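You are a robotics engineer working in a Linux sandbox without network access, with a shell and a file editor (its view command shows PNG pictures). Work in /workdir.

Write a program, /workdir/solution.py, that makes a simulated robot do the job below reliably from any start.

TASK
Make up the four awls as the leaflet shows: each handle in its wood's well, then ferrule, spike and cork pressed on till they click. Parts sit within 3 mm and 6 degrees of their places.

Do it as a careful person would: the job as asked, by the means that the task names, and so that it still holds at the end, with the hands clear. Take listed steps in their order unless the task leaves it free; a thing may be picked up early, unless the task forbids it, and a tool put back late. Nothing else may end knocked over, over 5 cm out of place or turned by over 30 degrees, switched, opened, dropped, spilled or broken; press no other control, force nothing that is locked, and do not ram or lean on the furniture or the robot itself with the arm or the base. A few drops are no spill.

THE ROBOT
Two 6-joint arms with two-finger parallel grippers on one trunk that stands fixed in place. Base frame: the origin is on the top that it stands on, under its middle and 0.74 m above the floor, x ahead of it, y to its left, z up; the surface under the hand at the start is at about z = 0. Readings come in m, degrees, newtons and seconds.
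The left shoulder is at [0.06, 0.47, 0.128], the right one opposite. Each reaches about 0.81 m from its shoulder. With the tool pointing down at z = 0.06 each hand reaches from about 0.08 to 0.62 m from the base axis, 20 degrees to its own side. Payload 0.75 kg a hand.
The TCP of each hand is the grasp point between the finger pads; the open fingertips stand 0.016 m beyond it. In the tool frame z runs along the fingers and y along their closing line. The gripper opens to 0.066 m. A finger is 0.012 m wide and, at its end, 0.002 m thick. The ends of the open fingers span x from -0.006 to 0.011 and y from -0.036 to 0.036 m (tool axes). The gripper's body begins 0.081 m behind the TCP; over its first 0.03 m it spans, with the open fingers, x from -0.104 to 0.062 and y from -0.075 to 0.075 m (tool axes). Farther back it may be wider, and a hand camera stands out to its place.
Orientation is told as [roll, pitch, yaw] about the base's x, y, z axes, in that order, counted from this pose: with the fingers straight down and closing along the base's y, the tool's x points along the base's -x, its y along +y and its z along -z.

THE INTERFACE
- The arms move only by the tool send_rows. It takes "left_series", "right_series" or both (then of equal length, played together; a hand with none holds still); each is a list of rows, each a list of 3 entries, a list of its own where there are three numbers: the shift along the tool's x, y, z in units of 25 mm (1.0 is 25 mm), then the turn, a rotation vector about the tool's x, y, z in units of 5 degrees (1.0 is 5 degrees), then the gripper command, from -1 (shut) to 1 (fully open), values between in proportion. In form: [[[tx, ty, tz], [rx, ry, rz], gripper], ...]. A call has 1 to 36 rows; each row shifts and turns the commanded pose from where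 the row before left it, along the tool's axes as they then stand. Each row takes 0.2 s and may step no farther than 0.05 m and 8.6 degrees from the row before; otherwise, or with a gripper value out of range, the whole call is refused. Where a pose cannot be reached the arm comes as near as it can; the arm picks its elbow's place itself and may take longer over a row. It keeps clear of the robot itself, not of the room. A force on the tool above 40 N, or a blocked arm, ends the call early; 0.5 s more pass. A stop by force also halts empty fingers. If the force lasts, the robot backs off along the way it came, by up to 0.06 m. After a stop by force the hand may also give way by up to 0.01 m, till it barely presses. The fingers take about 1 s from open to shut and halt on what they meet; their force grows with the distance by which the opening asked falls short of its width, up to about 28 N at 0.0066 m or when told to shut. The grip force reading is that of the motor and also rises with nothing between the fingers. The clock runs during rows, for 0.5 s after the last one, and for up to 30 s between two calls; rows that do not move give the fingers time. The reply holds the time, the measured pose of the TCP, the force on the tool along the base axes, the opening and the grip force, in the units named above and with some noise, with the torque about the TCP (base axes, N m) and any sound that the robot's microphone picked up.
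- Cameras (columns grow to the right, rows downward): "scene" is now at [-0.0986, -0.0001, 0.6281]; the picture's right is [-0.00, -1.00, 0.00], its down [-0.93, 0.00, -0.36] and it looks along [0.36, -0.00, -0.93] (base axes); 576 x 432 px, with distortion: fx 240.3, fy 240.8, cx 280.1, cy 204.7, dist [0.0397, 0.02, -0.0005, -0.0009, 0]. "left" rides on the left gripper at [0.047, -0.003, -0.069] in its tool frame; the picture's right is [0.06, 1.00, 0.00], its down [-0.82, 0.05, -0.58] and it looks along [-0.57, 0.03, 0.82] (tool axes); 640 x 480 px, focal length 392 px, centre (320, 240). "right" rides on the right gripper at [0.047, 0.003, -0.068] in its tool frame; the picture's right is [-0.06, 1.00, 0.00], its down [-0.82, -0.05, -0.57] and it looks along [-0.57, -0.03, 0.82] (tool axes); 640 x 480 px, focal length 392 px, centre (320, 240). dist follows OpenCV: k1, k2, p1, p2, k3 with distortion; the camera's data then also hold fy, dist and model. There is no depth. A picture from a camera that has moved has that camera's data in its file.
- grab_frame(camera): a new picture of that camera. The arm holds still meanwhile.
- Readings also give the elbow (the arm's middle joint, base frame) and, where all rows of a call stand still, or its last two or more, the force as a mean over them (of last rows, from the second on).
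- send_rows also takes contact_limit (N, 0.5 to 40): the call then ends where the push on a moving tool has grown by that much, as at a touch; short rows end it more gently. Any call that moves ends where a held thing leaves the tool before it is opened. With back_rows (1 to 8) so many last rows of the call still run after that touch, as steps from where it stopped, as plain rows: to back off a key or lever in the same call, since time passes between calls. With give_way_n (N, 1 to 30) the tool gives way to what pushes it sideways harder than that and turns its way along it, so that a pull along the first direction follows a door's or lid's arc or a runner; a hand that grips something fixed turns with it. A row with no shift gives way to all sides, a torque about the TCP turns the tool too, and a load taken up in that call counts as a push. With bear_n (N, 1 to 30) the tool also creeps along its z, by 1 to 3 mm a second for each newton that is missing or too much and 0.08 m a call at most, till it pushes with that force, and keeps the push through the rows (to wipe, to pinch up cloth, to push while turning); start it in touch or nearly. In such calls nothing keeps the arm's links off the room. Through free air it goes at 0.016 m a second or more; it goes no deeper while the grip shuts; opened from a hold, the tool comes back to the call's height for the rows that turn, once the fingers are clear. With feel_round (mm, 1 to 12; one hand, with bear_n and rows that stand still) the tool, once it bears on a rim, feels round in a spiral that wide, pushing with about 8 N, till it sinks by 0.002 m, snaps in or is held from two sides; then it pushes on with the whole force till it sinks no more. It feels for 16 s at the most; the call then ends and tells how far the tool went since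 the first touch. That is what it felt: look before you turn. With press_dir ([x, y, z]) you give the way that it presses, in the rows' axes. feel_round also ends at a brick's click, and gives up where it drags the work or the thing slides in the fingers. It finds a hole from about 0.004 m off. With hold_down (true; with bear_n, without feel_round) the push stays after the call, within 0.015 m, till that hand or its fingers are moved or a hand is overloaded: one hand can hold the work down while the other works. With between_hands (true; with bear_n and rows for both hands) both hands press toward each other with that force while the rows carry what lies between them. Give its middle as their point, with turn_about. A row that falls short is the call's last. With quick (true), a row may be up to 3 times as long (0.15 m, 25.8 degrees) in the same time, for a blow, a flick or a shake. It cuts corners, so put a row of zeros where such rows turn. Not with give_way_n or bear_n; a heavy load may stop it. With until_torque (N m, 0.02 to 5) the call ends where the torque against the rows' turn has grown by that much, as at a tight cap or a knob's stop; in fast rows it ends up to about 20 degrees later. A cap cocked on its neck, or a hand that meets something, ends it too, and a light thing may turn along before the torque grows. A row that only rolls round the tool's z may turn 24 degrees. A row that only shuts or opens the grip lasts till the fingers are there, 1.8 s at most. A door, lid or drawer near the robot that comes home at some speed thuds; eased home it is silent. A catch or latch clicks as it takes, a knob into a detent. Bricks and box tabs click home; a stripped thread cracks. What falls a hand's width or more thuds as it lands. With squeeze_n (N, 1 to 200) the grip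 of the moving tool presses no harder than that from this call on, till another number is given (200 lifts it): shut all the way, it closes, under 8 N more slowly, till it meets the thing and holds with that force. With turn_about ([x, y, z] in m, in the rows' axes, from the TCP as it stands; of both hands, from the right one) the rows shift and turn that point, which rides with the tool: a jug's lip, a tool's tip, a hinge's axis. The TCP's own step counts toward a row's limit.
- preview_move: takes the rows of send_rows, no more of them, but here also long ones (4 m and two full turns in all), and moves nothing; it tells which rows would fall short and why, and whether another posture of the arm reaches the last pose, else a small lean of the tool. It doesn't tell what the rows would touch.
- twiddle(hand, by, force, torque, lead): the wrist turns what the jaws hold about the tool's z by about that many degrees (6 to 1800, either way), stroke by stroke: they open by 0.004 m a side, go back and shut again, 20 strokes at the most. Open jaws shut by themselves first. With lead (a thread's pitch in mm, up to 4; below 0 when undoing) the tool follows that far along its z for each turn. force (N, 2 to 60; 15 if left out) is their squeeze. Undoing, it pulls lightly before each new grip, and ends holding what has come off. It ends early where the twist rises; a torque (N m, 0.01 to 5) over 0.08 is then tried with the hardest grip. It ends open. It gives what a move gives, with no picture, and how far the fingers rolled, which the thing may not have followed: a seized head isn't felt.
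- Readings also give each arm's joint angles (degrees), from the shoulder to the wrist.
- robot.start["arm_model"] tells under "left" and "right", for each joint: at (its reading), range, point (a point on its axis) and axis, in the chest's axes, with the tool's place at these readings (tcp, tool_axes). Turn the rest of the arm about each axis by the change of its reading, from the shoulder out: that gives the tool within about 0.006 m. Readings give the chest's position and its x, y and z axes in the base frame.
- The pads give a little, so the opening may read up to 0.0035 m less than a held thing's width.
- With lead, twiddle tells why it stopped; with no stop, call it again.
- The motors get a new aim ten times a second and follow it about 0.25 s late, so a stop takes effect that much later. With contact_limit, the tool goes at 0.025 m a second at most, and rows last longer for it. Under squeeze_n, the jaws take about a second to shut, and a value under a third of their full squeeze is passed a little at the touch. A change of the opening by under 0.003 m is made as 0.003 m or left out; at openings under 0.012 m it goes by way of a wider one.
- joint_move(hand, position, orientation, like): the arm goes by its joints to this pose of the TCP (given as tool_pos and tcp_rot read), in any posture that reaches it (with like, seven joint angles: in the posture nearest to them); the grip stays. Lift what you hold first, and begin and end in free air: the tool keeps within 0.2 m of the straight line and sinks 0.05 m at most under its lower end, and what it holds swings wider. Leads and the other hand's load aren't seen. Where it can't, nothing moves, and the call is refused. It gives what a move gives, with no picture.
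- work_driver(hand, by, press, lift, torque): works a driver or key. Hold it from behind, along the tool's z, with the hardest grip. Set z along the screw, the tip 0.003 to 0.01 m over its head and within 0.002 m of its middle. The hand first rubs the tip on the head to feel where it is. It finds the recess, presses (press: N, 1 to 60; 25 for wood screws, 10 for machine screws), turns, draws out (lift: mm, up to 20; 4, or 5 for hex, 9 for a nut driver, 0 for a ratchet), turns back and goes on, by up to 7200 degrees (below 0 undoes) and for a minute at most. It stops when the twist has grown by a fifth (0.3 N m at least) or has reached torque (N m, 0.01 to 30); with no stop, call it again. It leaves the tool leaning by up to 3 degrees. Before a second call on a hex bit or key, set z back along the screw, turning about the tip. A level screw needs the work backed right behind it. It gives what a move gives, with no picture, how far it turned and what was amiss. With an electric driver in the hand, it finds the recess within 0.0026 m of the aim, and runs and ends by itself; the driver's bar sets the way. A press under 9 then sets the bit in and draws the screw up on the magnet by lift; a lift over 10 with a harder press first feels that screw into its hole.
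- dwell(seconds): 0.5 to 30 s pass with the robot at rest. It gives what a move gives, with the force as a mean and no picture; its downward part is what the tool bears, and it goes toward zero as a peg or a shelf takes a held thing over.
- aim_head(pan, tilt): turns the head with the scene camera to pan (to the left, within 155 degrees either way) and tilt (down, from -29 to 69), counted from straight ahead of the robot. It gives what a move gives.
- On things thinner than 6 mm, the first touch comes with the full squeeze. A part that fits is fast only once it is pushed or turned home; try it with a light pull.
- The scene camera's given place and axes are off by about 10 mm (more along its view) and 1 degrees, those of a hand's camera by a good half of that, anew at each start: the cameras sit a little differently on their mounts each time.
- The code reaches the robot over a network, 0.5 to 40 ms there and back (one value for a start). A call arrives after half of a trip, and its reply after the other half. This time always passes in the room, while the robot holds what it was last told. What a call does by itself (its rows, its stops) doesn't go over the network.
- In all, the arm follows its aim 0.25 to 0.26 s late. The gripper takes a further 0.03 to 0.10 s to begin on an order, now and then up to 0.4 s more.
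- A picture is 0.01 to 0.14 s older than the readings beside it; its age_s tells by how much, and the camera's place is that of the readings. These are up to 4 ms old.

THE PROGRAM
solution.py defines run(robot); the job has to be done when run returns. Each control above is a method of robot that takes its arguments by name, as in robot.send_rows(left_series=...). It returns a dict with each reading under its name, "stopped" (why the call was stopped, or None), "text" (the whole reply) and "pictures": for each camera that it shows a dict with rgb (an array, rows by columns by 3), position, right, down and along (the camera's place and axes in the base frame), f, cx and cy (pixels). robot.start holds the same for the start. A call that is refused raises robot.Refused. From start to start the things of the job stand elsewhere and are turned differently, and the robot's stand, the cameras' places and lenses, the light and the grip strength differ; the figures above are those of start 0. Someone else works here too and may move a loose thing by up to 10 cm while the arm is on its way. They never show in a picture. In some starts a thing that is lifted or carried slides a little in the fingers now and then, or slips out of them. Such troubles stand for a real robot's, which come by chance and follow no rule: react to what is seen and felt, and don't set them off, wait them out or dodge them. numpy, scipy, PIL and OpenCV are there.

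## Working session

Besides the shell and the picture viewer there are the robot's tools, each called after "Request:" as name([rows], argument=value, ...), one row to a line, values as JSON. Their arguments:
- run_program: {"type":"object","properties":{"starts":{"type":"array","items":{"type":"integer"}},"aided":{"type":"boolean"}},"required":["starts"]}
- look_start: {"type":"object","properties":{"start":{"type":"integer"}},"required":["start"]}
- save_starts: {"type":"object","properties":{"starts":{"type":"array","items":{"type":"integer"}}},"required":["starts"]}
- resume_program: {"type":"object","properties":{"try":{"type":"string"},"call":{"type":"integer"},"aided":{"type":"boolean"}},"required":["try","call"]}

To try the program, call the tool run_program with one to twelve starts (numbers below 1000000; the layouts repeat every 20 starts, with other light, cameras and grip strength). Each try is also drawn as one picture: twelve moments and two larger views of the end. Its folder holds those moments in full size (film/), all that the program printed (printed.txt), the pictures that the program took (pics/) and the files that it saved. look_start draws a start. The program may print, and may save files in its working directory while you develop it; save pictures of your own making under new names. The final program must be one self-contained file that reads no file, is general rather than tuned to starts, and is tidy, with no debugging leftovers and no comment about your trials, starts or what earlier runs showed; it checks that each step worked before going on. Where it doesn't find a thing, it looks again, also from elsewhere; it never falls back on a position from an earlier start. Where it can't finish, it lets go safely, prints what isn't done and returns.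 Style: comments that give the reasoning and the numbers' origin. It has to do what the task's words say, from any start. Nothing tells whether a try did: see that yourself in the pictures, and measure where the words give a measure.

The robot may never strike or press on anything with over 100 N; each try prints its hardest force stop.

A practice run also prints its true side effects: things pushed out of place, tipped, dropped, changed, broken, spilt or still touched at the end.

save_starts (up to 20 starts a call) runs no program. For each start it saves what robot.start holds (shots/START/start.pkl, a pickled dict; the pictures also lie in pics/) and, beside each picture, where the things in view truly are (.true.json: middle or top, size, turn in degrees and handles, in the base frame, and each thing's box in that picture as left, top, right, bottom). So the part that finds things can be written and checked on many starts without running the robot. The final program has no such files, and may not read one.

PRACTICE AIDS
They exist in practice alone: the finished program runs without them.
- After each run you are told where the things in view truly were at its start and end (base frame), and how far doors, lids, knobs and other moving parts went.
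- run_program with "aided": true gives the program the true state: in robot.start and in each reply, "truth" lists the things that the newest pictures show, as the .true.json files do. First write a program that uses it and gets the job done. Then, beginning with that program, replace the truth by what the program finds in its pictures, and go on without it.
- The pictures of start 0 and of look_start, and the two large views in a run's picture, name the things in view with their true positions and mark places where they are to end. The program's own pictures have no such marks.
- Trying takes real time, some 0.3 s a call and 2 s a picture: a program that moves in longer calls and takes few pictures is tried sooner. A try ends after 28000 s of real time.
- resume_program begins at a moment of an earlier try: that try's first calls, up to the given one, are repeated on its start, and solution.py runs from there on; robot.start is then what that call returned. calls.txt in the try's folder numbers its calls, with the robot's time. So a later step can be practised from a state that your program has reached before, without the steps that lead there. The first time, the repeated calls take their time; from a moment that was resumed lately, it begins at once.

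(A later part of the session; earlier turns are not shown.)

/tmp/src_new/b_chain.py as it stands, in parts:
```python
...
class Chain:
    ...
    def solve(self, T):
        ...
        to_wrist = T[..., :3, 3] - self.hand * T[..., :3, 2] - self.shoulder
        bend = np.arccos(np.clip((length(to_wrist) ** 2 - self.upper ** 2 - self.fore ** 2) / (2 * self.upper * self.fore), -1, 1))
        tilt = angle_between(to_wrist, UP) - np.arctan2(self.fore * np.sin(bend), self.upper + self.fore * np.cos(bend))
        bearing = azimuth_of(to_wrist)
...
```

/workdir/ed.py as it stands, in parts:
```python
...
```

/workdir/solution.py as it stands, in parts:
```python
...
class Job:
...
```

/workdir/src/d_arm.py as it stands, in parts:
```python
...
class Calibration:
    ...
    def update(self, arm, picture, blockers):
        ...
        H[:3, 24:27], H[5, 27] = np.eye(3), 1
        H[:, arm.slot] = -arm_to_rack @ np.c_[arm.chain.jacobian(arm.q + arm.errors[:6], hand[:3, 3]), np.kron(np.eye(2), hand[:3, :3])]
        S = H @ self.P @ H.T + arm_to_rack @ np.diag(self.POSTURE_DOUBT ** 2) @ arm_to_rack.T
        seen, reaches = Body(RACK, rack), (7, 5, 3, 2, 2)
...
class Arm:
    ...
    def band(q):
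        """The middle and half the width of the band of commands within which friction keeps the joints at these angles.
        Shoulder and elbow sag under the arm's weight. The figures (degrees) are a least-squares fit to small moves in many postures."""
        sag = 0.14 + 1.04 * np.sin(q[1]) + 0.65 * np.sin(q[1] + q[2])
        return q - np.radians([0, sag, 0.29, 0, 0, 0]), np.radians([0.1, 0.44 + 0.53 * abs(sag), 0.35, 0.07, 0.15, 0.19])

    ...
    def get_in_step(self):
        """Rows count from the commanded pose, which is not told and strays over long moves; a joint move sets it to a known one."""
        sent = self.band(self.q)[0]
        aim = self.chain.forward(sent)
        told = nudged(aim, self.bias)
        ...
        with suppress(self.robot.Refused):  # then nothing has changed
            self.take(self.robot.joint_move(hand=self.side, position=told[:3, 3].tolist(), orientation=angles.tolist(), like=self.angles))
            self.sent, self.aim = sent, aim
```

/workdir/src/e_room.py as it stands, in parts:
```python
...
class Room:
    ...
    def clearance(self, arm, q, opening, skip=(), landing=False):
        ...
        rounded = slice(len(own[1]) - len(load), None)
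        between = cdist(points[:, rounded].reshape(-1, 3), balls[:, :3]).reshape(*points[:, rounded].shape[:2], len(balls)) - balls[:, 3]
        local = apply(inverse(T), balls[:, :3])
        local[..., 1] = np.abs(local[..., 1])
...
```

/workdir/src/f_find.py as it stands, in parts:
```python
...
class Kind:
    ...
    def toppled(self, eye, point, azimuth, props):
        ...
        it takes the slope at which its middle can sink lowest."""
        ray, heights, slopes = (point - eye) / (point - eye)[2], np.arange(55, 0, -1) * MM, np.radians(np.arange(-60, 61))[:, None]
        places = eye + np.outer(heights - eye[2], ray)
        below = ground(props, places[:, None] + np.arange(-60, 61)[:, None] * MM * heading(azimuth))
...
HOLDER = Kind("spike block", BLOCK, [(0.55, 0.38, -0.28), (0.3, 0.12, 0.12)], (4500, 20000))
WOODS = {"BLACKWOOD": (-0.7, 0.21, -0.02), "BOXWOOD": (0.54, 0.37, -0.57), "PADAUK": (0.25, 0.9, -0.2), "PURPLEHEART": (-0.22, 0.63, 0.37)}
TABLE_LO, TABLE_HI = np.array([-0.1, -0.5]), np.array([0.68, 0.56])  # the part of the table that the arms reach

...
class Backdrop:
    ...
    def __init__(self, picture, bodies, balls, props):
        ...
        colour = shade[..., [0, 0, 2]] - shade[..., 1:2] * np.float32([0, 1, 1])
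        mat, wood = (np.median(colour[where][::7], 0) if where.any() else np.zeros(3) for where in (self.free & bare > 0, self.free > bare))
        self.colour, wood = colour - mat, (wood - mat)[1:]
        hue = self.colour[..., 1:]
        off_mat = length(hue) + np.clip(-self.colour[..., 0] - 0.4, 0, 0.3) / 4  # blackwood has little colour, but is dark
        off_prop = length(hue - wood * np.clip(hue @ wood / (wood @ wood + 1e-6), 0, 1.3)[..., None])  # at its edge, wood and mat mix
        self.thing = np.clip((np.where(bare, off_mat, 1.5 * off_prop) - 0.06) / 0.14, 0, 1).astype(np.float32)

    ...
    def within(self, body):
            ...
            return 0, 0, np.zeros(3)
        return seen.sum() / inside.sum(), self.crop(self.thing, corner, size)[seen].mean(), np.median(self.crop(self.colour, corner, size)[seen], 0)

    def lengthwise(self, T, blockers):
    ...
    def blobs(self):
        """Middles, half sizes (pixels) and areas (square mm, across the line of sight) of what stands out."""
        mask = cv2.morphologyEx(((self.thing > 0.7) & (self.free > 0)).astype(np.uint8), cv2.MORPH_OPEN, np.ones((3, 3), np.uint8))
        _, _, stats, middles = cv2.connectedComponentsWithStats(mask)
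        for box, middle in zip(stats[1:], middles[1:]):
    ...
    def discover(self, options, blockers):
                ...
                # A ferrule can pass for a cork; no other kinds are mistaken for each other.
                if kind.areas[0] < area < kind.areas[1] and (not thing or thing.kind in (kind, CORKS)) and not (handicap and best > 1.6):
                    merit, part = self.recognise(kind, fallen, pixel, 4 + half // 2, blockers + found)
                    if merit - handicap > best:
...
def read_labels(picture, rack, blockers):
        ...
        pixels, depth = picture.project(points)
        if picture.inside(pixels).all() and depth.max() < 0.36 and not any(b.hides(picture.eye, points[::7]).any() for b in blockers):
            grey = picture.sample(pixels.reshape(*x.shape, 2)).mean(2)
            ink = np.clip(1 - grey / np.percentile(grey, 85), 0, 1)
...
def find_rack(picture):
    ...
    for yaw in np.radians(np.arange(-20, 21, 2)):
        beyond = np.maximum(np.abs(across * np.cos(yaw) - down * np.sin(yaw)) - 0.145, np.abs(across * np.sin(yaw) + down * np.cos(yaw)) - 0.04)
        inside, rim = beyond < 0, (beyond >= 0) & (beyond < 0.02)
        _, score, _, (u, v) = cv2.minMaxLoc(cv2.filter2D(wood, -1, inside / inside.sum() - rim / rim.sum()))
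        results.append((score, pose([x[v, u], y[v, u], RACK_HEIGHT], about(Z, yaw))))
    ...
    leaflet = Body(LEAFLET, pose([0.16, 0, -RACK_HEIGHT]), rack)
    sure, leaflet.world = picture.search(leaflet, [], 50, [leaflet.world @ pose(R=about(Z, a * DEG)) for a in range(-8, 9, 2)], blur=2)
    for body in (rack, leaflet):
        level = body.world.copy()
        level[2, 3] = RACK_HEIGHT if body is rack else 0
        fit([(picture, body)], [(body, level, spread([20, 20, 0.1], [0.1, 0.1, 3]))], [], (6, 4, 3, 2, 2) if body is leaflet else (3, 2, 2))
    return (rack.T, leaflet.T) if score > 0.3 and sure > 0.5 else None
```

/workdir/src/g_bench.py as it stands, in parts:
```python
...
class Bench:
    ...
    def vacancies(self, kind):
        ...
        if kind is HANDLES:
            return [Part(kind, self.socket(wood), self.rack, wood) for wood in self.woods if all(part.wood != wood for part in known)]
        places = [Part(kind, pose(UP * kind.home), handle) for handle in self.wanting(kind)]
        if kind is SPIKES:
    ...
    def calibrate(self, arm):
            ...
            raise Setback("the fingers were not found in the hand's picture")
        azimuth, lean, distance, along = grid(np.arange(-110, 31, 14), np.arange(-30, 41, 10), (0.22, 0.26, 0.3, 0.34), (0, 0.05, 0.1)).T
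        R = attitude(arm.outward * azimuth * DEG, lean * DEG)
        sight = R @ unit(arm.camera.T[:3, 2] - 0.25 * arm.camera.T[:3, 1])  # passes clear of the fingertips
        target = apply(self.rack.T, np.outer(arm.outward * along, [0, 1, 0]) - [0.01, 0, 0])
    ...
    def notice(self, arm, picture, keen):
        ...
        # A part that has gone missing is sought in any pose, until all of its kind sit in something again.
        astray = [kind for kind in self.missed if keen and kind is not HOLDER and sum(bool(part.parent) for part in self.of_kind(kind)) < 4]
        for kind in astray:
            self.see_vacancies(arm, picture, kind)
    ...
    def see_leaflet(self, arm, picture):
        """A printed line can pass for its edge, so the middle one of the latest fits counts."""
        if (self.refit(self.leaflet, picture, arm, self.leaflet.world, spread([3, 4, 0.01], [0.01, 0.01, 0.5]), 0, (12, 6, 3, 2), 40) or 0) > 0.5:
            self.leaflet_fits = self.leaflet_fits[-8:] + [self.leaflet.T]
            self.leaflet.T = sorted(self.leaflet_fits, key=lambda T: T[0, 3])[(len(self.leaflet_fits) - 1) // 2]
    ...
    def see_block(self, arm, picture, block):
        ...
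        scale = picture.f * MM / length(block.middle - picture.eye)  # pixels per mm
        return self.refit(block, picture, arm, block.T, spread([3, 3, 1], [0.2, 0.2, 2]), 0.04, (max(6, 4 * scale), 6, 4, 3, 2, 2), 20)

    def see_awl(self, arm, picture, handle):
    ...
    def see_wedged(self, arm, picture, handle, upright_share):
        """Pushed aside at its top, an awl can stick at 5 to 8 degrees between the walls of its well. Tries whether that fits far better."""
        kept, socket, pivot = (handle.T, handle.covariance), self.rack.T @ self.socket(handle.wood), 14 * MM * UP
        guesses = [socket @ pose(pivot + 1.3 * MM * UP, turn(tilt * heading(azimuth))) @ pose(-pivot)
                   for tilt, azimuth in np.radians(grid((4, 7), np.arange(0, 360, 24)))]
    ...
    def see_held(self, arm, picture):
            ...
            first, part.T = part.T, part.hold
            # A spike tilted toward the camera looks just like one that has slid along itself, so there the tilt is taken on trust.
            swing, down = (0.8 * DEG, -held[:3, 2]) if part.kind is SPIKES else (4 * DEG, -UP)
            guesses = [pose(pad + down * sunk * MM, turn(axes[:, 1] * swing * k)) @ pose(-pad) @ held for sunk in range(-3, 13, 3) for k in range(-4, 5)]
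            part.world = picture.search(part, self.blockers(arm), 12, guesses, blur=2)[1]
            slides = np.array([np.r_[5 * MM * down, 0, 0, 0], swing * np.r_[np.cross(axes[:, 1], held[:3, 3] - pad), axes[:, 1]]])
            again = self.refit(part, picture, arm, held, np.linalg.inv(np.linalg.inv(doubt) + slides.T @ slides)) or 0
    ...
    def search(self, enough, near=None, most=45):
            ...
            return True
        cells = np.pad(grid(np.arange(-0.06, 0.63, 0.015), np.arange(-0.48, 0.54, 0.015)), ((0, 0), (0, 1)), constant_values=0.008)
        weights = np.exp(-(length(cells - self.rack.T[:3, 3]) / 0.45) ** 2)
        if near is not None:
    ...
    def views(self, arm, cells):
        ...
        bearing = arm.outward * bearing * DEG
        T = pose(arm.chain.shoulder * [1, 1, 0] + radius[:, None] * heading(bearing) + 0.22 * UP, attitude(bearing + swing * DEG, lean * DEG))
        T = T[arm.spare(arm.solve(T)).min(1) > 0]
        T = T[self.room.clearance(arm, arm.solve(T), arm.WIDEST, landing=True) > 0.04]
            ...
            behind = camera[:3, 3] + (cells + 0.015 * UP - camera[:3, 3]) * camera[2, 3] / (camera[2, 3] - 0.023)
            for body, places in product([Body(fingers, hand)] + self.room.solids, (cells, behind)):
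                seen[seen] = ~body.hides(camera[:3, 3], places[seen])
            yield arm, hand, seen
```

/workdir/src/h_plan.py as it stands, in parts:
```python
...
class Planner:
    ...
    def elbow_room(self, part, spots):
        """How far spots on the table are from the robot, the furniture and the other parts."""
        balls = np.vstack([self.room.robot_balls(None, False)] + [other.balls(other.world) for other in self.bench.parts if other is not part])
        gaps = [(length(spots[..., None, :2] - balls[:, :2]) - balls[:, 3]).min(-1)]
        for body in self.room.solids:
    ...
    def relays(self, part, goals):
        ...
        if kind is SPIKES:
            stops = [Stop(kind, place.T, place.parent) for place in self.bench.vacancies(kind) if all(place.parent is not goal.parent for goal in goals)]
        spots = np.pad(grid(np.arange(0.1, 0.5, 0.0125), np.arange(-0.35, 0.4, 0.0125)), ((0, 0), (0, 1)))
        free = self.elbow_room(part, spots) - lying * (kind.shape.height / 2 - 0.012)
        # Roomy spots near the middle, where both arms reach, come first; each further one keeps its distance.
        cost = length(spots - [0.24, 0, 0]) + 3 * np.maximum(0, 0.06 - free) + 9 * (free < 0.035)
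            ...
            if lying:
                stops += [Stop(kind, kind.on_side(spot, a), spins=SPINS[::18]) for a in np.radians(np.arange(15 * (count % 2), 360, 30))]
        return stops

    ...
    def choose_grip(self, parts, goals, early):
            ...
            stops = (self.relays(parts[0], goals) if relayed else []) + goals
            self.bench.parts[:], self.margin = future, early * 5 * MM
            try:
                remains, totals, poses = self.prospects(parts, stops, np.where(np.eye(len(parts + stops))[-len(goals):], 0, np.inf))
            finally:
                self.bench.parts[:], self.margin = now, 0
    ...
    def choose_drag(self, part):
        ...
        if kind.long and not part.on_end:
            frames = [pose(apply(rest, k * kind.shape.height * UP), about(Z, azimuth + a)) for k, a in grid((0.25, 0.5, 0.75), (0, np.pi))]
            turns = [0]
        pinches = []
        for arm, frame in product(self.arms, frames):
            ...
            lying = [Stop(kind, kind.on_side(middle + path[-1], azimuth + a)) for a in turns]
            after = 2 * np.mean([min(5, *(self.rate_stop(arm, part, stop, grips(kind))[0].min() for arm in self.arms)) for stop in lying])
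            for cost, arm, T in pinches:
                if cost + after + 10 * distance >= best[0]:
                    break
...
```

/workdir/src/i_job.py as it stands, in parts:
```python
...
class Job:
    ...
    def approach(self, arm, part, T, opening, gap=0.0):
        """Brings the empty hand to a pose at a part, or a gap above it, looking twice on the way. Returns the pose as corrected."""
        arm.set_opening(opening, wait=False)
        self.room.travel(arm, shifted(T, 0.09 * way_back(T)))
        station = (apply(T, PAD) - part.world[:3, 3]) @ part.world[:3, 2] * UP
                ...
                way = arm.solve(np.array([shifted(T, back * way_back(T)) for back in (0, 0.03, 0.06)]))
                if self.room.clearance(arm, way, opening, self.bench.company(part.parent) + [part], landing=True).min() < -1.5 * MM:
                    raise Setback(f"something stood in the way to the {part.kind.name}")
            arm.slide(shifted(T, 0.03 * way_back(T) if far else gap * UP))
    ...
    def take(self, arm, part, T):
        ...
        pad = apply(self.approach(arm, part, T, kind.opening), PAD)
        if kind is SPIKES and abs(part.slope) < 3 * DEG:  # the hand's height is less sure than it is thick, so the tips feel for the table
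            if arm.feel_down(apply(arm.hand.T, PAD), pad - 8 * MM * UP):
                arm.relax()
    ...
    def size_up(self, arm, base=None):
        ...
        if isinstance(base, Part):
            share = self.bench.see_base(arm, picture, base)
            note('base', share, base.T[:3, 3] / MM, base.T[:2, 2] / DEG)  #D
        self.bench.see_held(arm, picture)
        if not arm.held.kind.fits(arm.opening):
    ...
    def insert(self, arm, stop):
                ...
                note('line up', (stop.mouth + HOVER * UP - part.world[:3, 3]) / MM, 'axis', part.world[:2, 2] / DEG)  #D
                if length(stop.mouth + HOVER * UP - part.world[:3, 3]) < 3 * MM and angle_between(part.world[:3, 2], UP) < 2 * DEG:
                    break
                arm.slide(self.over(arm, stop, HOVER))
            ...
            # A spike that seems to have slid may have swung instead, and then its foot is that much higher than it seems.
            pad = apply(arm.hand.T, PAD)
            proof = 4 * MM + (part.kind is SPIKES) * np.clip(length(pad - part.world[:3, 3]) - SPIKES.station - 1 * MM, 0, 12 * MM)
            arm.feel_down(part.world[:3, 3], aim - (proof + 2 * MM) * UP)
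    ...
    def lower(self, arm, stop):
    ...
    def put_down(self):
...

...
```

```bash
cd /workdir && cat > /tmp/wrap.py <<'EOF'
from ed import *
sub(B,'''        bend = np.arccos(np.clip((length(to_wrist) ** 2 - self.upper ** 2 - self.fore ** 2) / (2 * self.upper * self.fore), -1, 1))
''','''        cosine = (length(to_wrist) ** 2 - self.upper ** 2 - self.fore ** 2) / (2 * self.upper * self.fore)
        bend = np.arccos(np.clip(cosine, -1, 1))
''')
sub(D,'''        H[:, arm.slot] = -arm_to_rack @ np.c_[arm.chain.jacobian(arm.q + arm.errors[:6], hand[:3, 3]), np.kron(np.eye(2), hand[:3, :3])]
''','''        by_joints, by_tool = arm.chain.jacobian(arm.q + arm.errors[:6], hand[:3, 3]), np.kron(np.eye(2), hand[:3, :3])
        H[:, arm.slot] = -arm_to_rack @ np.c_[by_joints, by_tool]
''')
sub(D,'''        """The middle and half the width of the band of commands within which friction keeps the joints at these angles.
        Shoulder and elbow sag under the arm's weight. The figures (degrees) are a least-squares fit to small moves in many postures."""
''','''        """The middle and half the width of the band of commands within which friction keeps the joints at these
        angles. Shoulder and elbow sag under the arm's weight. The figures (degrees) are a least-squares fit to
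        small moves in many postures."""
''')
sub(D,'''        """Rows count from the commanded pose, which is not told and strays over long moves; a joint move sets it to a known one."""
''','''        """Rows count from the commanded pose, which is not told and strays over long moves; a joint move
        sets it to a known one."""
''')
sub(D,'''            self.take(self.robot.joint_move(hand=self.side, position=told[:3, 3].tolist(), orientation=angles.tolist(), like=self.angles))
''','''            self.take(self.robot.joint_move(hand=self.side, position=told[:3, 3].tolist(), orientation=angles.tolist(),
                                            like=self.angles))
''')
sub(E,'''        between = cdist(points[:, rounded].reshape(-1, 3), balls[:, :3]).reshape(*points[:, rounded].shape[:2], len(balls)) - balls[:, 3]
''','''        centres = points[:, rounded]
        between = cdist(centres.reshape(-1, 3), balls[:, :3]).reshape(*centres.shape[:2], len(balls)) - balls[:, 3]
''')
sub(F,'''        ray, heights, slopes = (point - eye) / (point - eye)[2], np.arange(55, 0, -1) * MM, np.radians(np.arange(-60, 61))[:, None]
''','''        ray = (point - eye) / (point - eye)[2]
        heights, slopes = np.arange(55, 0, -1) * MM, np.radians(np.arange(-60, 61))[:, None]
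''')
sub(F,'''WOODS = {"BLACKWOOD": (-0.7, 0.21, -0.02), "BOXWOOD": (0.54, 0.37, -0.57), "PADAUK": (0.25, 0.9, -0.2), "PURPLEHEART": (-0.22, 0.63, 0.37)}
''','''# The words on the labels, and each wood's colour as Backdrop measures it.
WOODS = {"BLACKWOOD": (-0.7, 0.21, -0.02), "BOXWOOD": (0.54, 0.37, -0.57), "PADAUK": (0.25, 0.9, -0.2),
         "PURPLEHEART": (-0.22, 0.63, 0.37)}
''')
sub(F,'''        mat, wood = (np.median(colour[where][::7], 0) if where.any() else np.zeros(3) for where in (self.free & bare > 0, self.free > bare))
''','''        mat, wood = (np.median(colour[where][::7], 0) if where.any() else np.zeros(3)
                     for where in (self.free & bare > 0, self.free > bare))
''')
sub(F,'''        off_prop = length(hue - wood * np.clip(hue @ wood / (wood @ wood + 1e-6), 0, 1.3)[..., None])  # at its edge, wood and mat mix
''','''        mix = np.clip(hue @ wood / (wood @ wood + 1e-6), 0, 1.3)  # at a prop's edge, wood and mat mix
        off_prop = length(hue - wood * mix[..., None])
''')
sub(F,'''        return seen.sum() / inside.sum(), self.crop(self.thing, corner, size)[seen].mean(), np.median(self.crop(self.colour, corner, size)[seen], 0)
''','''        thing, colour = (self.crop(image, corner, size)[seen] for image in (self.thing, self.colour))
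        return seen.sum() / inside.sum(), thing.mean(), np.median(colour, 0)
''')
sub(F,'''        mask = cv2.morphologyEx(((self.thing > 0.7) & (self.free > 0)).astype(np.uint8), cv2.MORPH_OPEN, np.ones((3, 3), np.uint8))
''','''        mask = ((self.thing > 0.7) & (self.free > 0)).astype(np.uint8)
        mask = cv2.morphologyEx(mask, cv2.MORPH_OPEN, np.ones((3, 3), np.uint8))
''')
sub(F,'''                if kind.areas[0] < area < kind.areas[1] and (not thing or thing.kind in (kind, CORKS)) and not (handicap and best > 1.6):
''','''                rival = not thing or thing.kind in (kind, CORKS)
                if rival and kind.areas[0] < area < kind.areas[1] and not (handicap and best > 1.6):
''')
sub(F,'''        if picture.inside(pixels).all() and depth.max() < 0.36 and not any(b.hides(picture.eye, points[::7]).any() for b in blockers):
''','''        hidden = any(body.hides(picture.eye, points[::7]).any() for body in blockers)
        if picture.inside(pixels).all() and depth.max() < 0.36 and not hidden:  # from there its letters are 7 pixels high
''')
sub(F,'''        beyond = np.maximum(np.abs(across * np.cos(yaw) - down * np.sin(yaw)) - 0.145, np.abs(across * np.sin(yaw) + down * np.cos(yaw)) - 0.04)
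''','''        beyond = np.maximum(np.abs(across * np.cos(yaw) - down * np.sin(yaw)) - 0.145,
                            np.abs(across * np.sin(yaw) + down * np.cos(yaw)) - 0.04)
''')
sub(F,'''    sure, leaflet.world = picture.search(leaflet, [], 50, [leaflet.world @ pose(R=about(Z, a * DEG)) for a in range(-8, 9, 2)], blur=2)
''','''    guesses = [leaflet.world @ pose(R=about(Z, a * DEG)) for a in range(-8, 9, 2)]
    sure, leaflet.world = picture.search(leaflet, [], 50, guesses, blur=2)
''')
sub(F,'''        fit([(picture, body)], [(body, level, spread([20, 20, 0.1], [0.1, 0.1, 3]))], [], (6, 4, 3, 2, 2) if body is leaflet else (3, 2, 2))
''','''        reaches = (3, 2, 2) if body is rack else (6, 4, 3, 2, 2)
        fit([(picture, body)], [(body, level, spread([20, 20, 0.1], [0.1, 0.1, 3]))], [], reaches)
''')
sub(G,'''            return [Part(kind, self.socket(wood), self.rack, wood) for wood in self.woods if all(part.wood != wood for part in known)]
''','''            taken = [part.wood for part in known]
            return [Part(kind, self.socket(wood), self.rack, wood) for wood in self.woods if wood not in taken]
''')
sub(G,'''        azimuth, lean, distance, along = grid(np.arange(-110, 31, 14), np.arange(-30, 41, 10), (0.22, 0.26, 0.3, 0.34), (0, 0.05, 0.1)).T
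''','''        azimuth, lean, distance, along = grid(np.arange(-110, 31, 14), np.arange(-30, 41, 10),
                                              (0.22, 0.26, 0.3, 0.34), (0, 0.05, 0.1)).T
''')
sub(G,'''        astray = [kind for kind in self.missed if keen and kind is not HOLDER and sum(bool(part.parent) for part in self.of_kind(kind)) < 4]
''','''        astray = [kind for kind in STEPS
                  if keen and kind in self.missed and sum(bool(part.parent) for part in self.of_kind(kind)) < 4]
''')
sub(G,'''        if (self.refit(self.leaflet, picture, arm, self.leaflet.world, spread([3, 4, 0.01], [0.01, 0.01, 0.5]), 0, (12, 6, 3, 2), 40) or 0) > 0.5:
''','''        doubt = spread([3, 4, 0.01], [0.01, 0.01, 0.5])
        if (self.refit(self.leaflet, picture, arm, self.leaflet.world, doubt, 0, (12, 6, 3, 2), 40) or 0) > 0.5:
''')
sub(G,'''        return self.refit(block, picture, arm, block.T, spread([3, 3, 1], [0.2, 0.2, 2]), 0.04, (max(6, 4 * scale), 6, 4, 3, 2, 2), 20)
''','''        reaches = (max(6, 4 * scale), 6, 4, 3, 2, 2)
        return self.refit(block, picture, arm, block.T, spread([3, 3, 1], [0.2, 0.2, 2]), 0.04, reaches, 20)
''')
sub(G,'''        """Pushed aside at its top, an awl can stick at 5 to 8 degrees between the walls of its well. Tries whether that fits far better."""
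''','''        """Pushed aside at its top, an awl can stick at 5 to 8 degrees between the walls of its well. Tries
        whether that fits far better."""
''')
sub(G,'''            # A spike tilted toward the camera looks just like one that has slid along itself, so there the tilt is taken on trust.
''','''            # A spike tilted toward the camera looks just like one that has slid along itself, so its tilt is taken on trust.
''')
sub(G,'''            guesses = [pose(pad + down * sunk * MM, turn(axes[:, 1] * swing * k)) @ pose(-pad) @ held for sunk in range(-3, 13, 3) for k in range(-4, 5)]
''','''            guesses = [pose(pad + down * sunk * MM, turn(axes[:, 1] * swing * k)) @ pose(-pad) @ held
                       for sunk in range(-3, 13, 3) for k in range(-4, 5)]
''')
sub(G,'''        cells = np.pad(grid(np.arange(-0.06, 0.63, 0.015), np.arange(-0.48, 0.54, 0.015)), ((0, 0), (0, 1)), constant_values=0.008)
''','''        cells = grid(np.arange(-0.06, 0.63, 0.015), np.arange(-0.48, 0.54, 0.015), [0.008])  # at a small part's middle
''')
sub(G,'''        T = pose(arm.chain.shoulder * [1, 1, 0] + radius[:, None] * heading(bearing) + 0.22 * UP, attitude(bearing + swing * DEG, lean * DEG))
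''','''        places = arm.chain.shoulder * [1, 1, 0] + radius[:, None] * heading(bearing) + 0.22 * UP
        T = pose(places, attitude(bearing + swing * DEG, lean * DEG))
''')
sub(G,'''            for body, places in product([Body(fingers, hand)] + self.room.solids, (cells, behind)):
                seen[seen] = ~body.hides(camera[:3, 3], places[seen])
''','''            for body, points in product([Body(fingers, hand)] + self.room.solids, (cells, behind)):
                seen[seen] = ~body.hides(camera[:3, 3], points[seen])
''')
sub(H,'''        balls = np.vstack([self.room.robot_balls(None, False)] + [other.balls(other.world) for other in self.bench.parts if other is not part])
''','''        others = [other.balls(other.world) for other in self.bench.parts if other is not part]
        balls = np.vstack([self.room.robot_balls(None, False)] + others)
''')
sub(H,'''            stops = [Stop(kind, place.T, place.parent) for place in self.bench.vacancies(kind) if all(place.parent is not goal.parent for goal in goals)]
        spots = np.pad(grid(np.arange(0.1, 0.5, 0.0125), np.arange(-0.35, 0.4, 0.0125)), ((0, 0), (0, 1)))
''','''            stops = [Stop(kind, place.T, place.parent) for place in self.bench.vacancies(kind)
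                     if all(place.parent is not goal.parent for goal in goals)]
        spots = grid(np.arange(0.1, 0.5, 0.0125), np.arange(-0.35, 0.4, 0.0125), [0])
''')
sub(H,'''                stops += [Stop(kind, kind.on_side(spot, a), spins=SPINS[::18]) for a in np.radians(np.arange(15 * (count % 2), 360, 30))]
''','''                azimuths = np.radians(np.arange(15 * (count % 2), 360, 30))
                stops += [Stop(kind, kind.on_side(spot, a), spins=SPINS[::18]) for a in azimuths]
''')
sub(H,'''            self.bench.parts[:], self.margin = future, early * 5 * MM
            try:
                remains, totals, poses = self.prospects(parts, stops, np.where(np.eye(len(parts + stops))[-len(goals):], 0, np.inf))
''','''            ends = np.where(np.eye(len(parts + stops))[-len(goals):], 0, np.inf)
            self.bench.parts[:], self.margin = future, early * 5 * MM
            try:
                remains, totals, poses = self.prospects(parts, stops, ends)
''')
sub(H,'''            frames = [pose(apply(rest, k * kind.shape.height * UP), about(Z, azimuth + a)) for k, a in grid((0.25, 0.5, 0.75), (0, np.pi))]
''','''            frames = [pose(apply(rest, k * kind.shape.height * UP), about(Z, azimuth + a))
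                      for k, a in grid((0.25, 0.5, 0.75), (0, np.pi))]
''')
sub(H,'''            after = 2 * np.mean([min(5, *(self.rate_stop(arm, part, stop, grips(kind))[0].min() for arm in self.arms)) for stop in lying])
''','''            after = 2 * np.mean([min(5, *(self.rate_stop(arm, part, stop, grips(kind))[0].min() for arm in self.arms))
                                 for stop in lying])
''')
sub(I,'''        """Brings the empty hand to a pose at a part, or a gap above it, looking twice on the way. Returns the pose as corrected."""
''','''        """Brings the empty hand to a pose at a part, or a gap above it, looking twice on the way. Returns the
        pose as corrected."""
''')
sub(I,'''                if self.room.clearance(arm, way, opening, self.bench.company(part.parent) + [part], landing=True).min() < -1.5 * MM:
''','''                skip = self.bench.company(part.parent) + [part]
                if self.room.clearance(arm, way, opening, skip, landing=True).min() < -1.5 * MM:
''')
sub(I,'''        if kind is SPIKES and abs(part.slope) < 3 * DEG:  # the hand's height is less sure than it is thick, so the tips feel for the table
''','''        # The hand's height is less sure than a lying spike is thick, so the tips feel for the table.
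        if kind is SPIKES and abs(part.slope) < 3 * DEG:
''')
sub(I,'''                if length(stop.mouth + HOVER * UP - part.world[:3, 3]) < 3 * MM and angle_between(part.world[:3, 2], UP) < 2 * DEG:
''','''                near = length(stop.mouth + HOVER * UP - part.world[:3, 3]) < 3 * MM
                if near and angle_between(part.world[:3, 2], UP) < 2 * DEG:
''')
sub(I,'''            pad = apply(arm.hand.T, PAD)
            proof = 4 * MM + (part.kind is SPIKES) * np.clip(length(pad - part.world[:3, 3]) - SPIKES.station - 1 * MM, 0, 12 * MM)
''','''            slid = length(apply(arm.hand.T, PAD) - part.world[:3, 3]) - SPIKES.station
            proof = 4 * MM + (part.kind is SPIKES) * np.clip(slid - 1 * MM, 0, 12 * MM)
''')
sub(I,'''        """Lowers the part until it is borne. In a hole that must be at about the right height: beside a spike, a cork goes down just as easily."""
''','''        """Lowers the part until it is borne. In a hole that must be at about the right height: beside a spike,
        a cork goes down just as easily."""
''')
sub(I,'''        """Takes a held part to its next stop, or after three failures to any relay, to be gripped anew. Tells whether there was one."""
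''','''        """Takes a held part to its next stop, or after three failures to any relay, to be gripped anew. Tells
        whether there was one."""
''')
sub(I,'''            return [part for part in bench.of_kind(kind) if not part.seated and not any(part.wood == other.wood for other in seated if other.wood)]
''','''            placed = [part.wood for part in seated if part.wood]
            return [part for part in bench.of_kind(kind) if not part.seated and part.wood not in placed]
''')
sub(I,'''            share = self.bench.see_base(arm, picture, base)
            note('base', share, base.T[:3, 3] / MM, base.T[:2, 2] / DEG)  #D
''','''            self.bench.see_base(arm, picture, base)
            note('base', base.T[:3, 3] / MM, base.T[:2, 2] / DEG)  #D
''')
EOF
./py /tmp/wrap.py && cat src/[a-i]_*.py | grep -v '#D$' | awk 'length>130' | wc -l; ls runs | tail -3; ls start0/pics
```

```text
0
042_start62
042_start64
042_start66
000_left.json
000_left.png
000_right.json
000_right.png
000_scene.json
000_scene.png
```

View /workdir/start0/pics/000_scene.png

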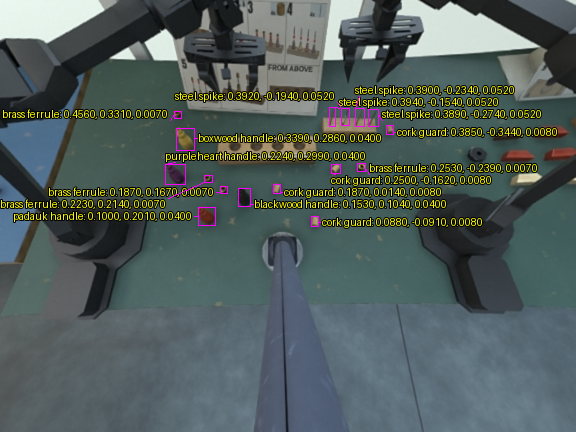

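```bash
cd /workdir && cat > /tmp/w2.py <<'EOF'
from ed import *
sub(F,"# from there its letters are 7 pixels high","# a pixel is then under a millimetre")
EOF
./py /tmp/w2.py
cat > head.txt <<'EOF'
"""Makes up four awls: each handle in its wood's well, then ferrule, spike and cork pressed on till they click.

The holes leave about half a millimetre of play, while the arms' readings are off by millimetres and degrees. So:
- The head's camera only finds the rack and the leaflet. The rack then serves as a target for calibrating both
  arms, and its labels are read to tell which well takes which wood.
- The hands' cameras find the parts by colour and silhouette, and place them by fitting their outlines to the
  pictures. A held part and its hole are fitted in the same picture, so that the hand's error cancels.
- The joints are soft and have friction. Their commands allow for that, and contact is felt as a stall.
- Each step is checked: a grip by the opening, an entry by the depth reached, a press by its click. After a
  setback the program looks again and goes on from what it sees.
"""

EOF
cat > tail.txt <<'EOF'


def run(robot):
    Job(robot).run()
EOF
cat > mkfinal.sh <<'EOF'
#!/bin/bash
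cd /workdir && cat head.txt src/[a-i]_*.py tail.txt | grep -v '#D$' > solution.py && python -m py_compile solution.py && python lint.py && cp solution.py final_copy.py
EOF
chmod +x mkfinal.sh && ./mkfinal.sh; wc solution.py; grep -nE "note\(|dbg|TW|traceback|open\(|sys\.|pickle|truth|#D" solution.py; grep -niE "trial|start [0-9]|earlier run|practice" solution.py; head -30 solution.py
```

```text
unused ['BOX_EDGES', 'run']
unused methods []
odd attrs []
  2330  16728 129431 solution.py
"""Makes up four awls: each handle in its wood's well, then ferrule, spike and cork pressed on till they click.

The holes leave about half a millimetre of play, while the arms' readings are off by millimetres and degrees. So:
- The head's camera only finds the rack and the leaflet. The rack then serves as a target for calibrating both
  arms, and its labels are read to tell which well takes which wood.
- The hands' cameras find the parts by colour and silhouette, and place them by fitting their outlines to the
  pictures. A held part and its hole are fitted in the same picture, so that the hand's error cancels.
- The joints are soft and have friction. Their commands allow for that, and contact is felt as a stall.
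- Each step is checked: a grip by the opening, an entry by the depth reached, a press by its click. After a
  setback the program looks again and goes on from what it sees.
"""

from collections import namedtuple
from contextlib import contextmanager, suppress
from itertools import permutations, product

import cv2
import numpy as np
from scipy.ndimage import gaussian_filter1d
from scipy.optimize import linear_sum_assignment
from scipy.spatial import ConvexHull
from scipy.spatial.distance import cdist
from scipy.spatial.transform import Rotation

MM = 1e-3
DEG = np.pi / 180
UP = np.array([0.0, 0.0, 1.0])
Y, Z = 1, 2
```

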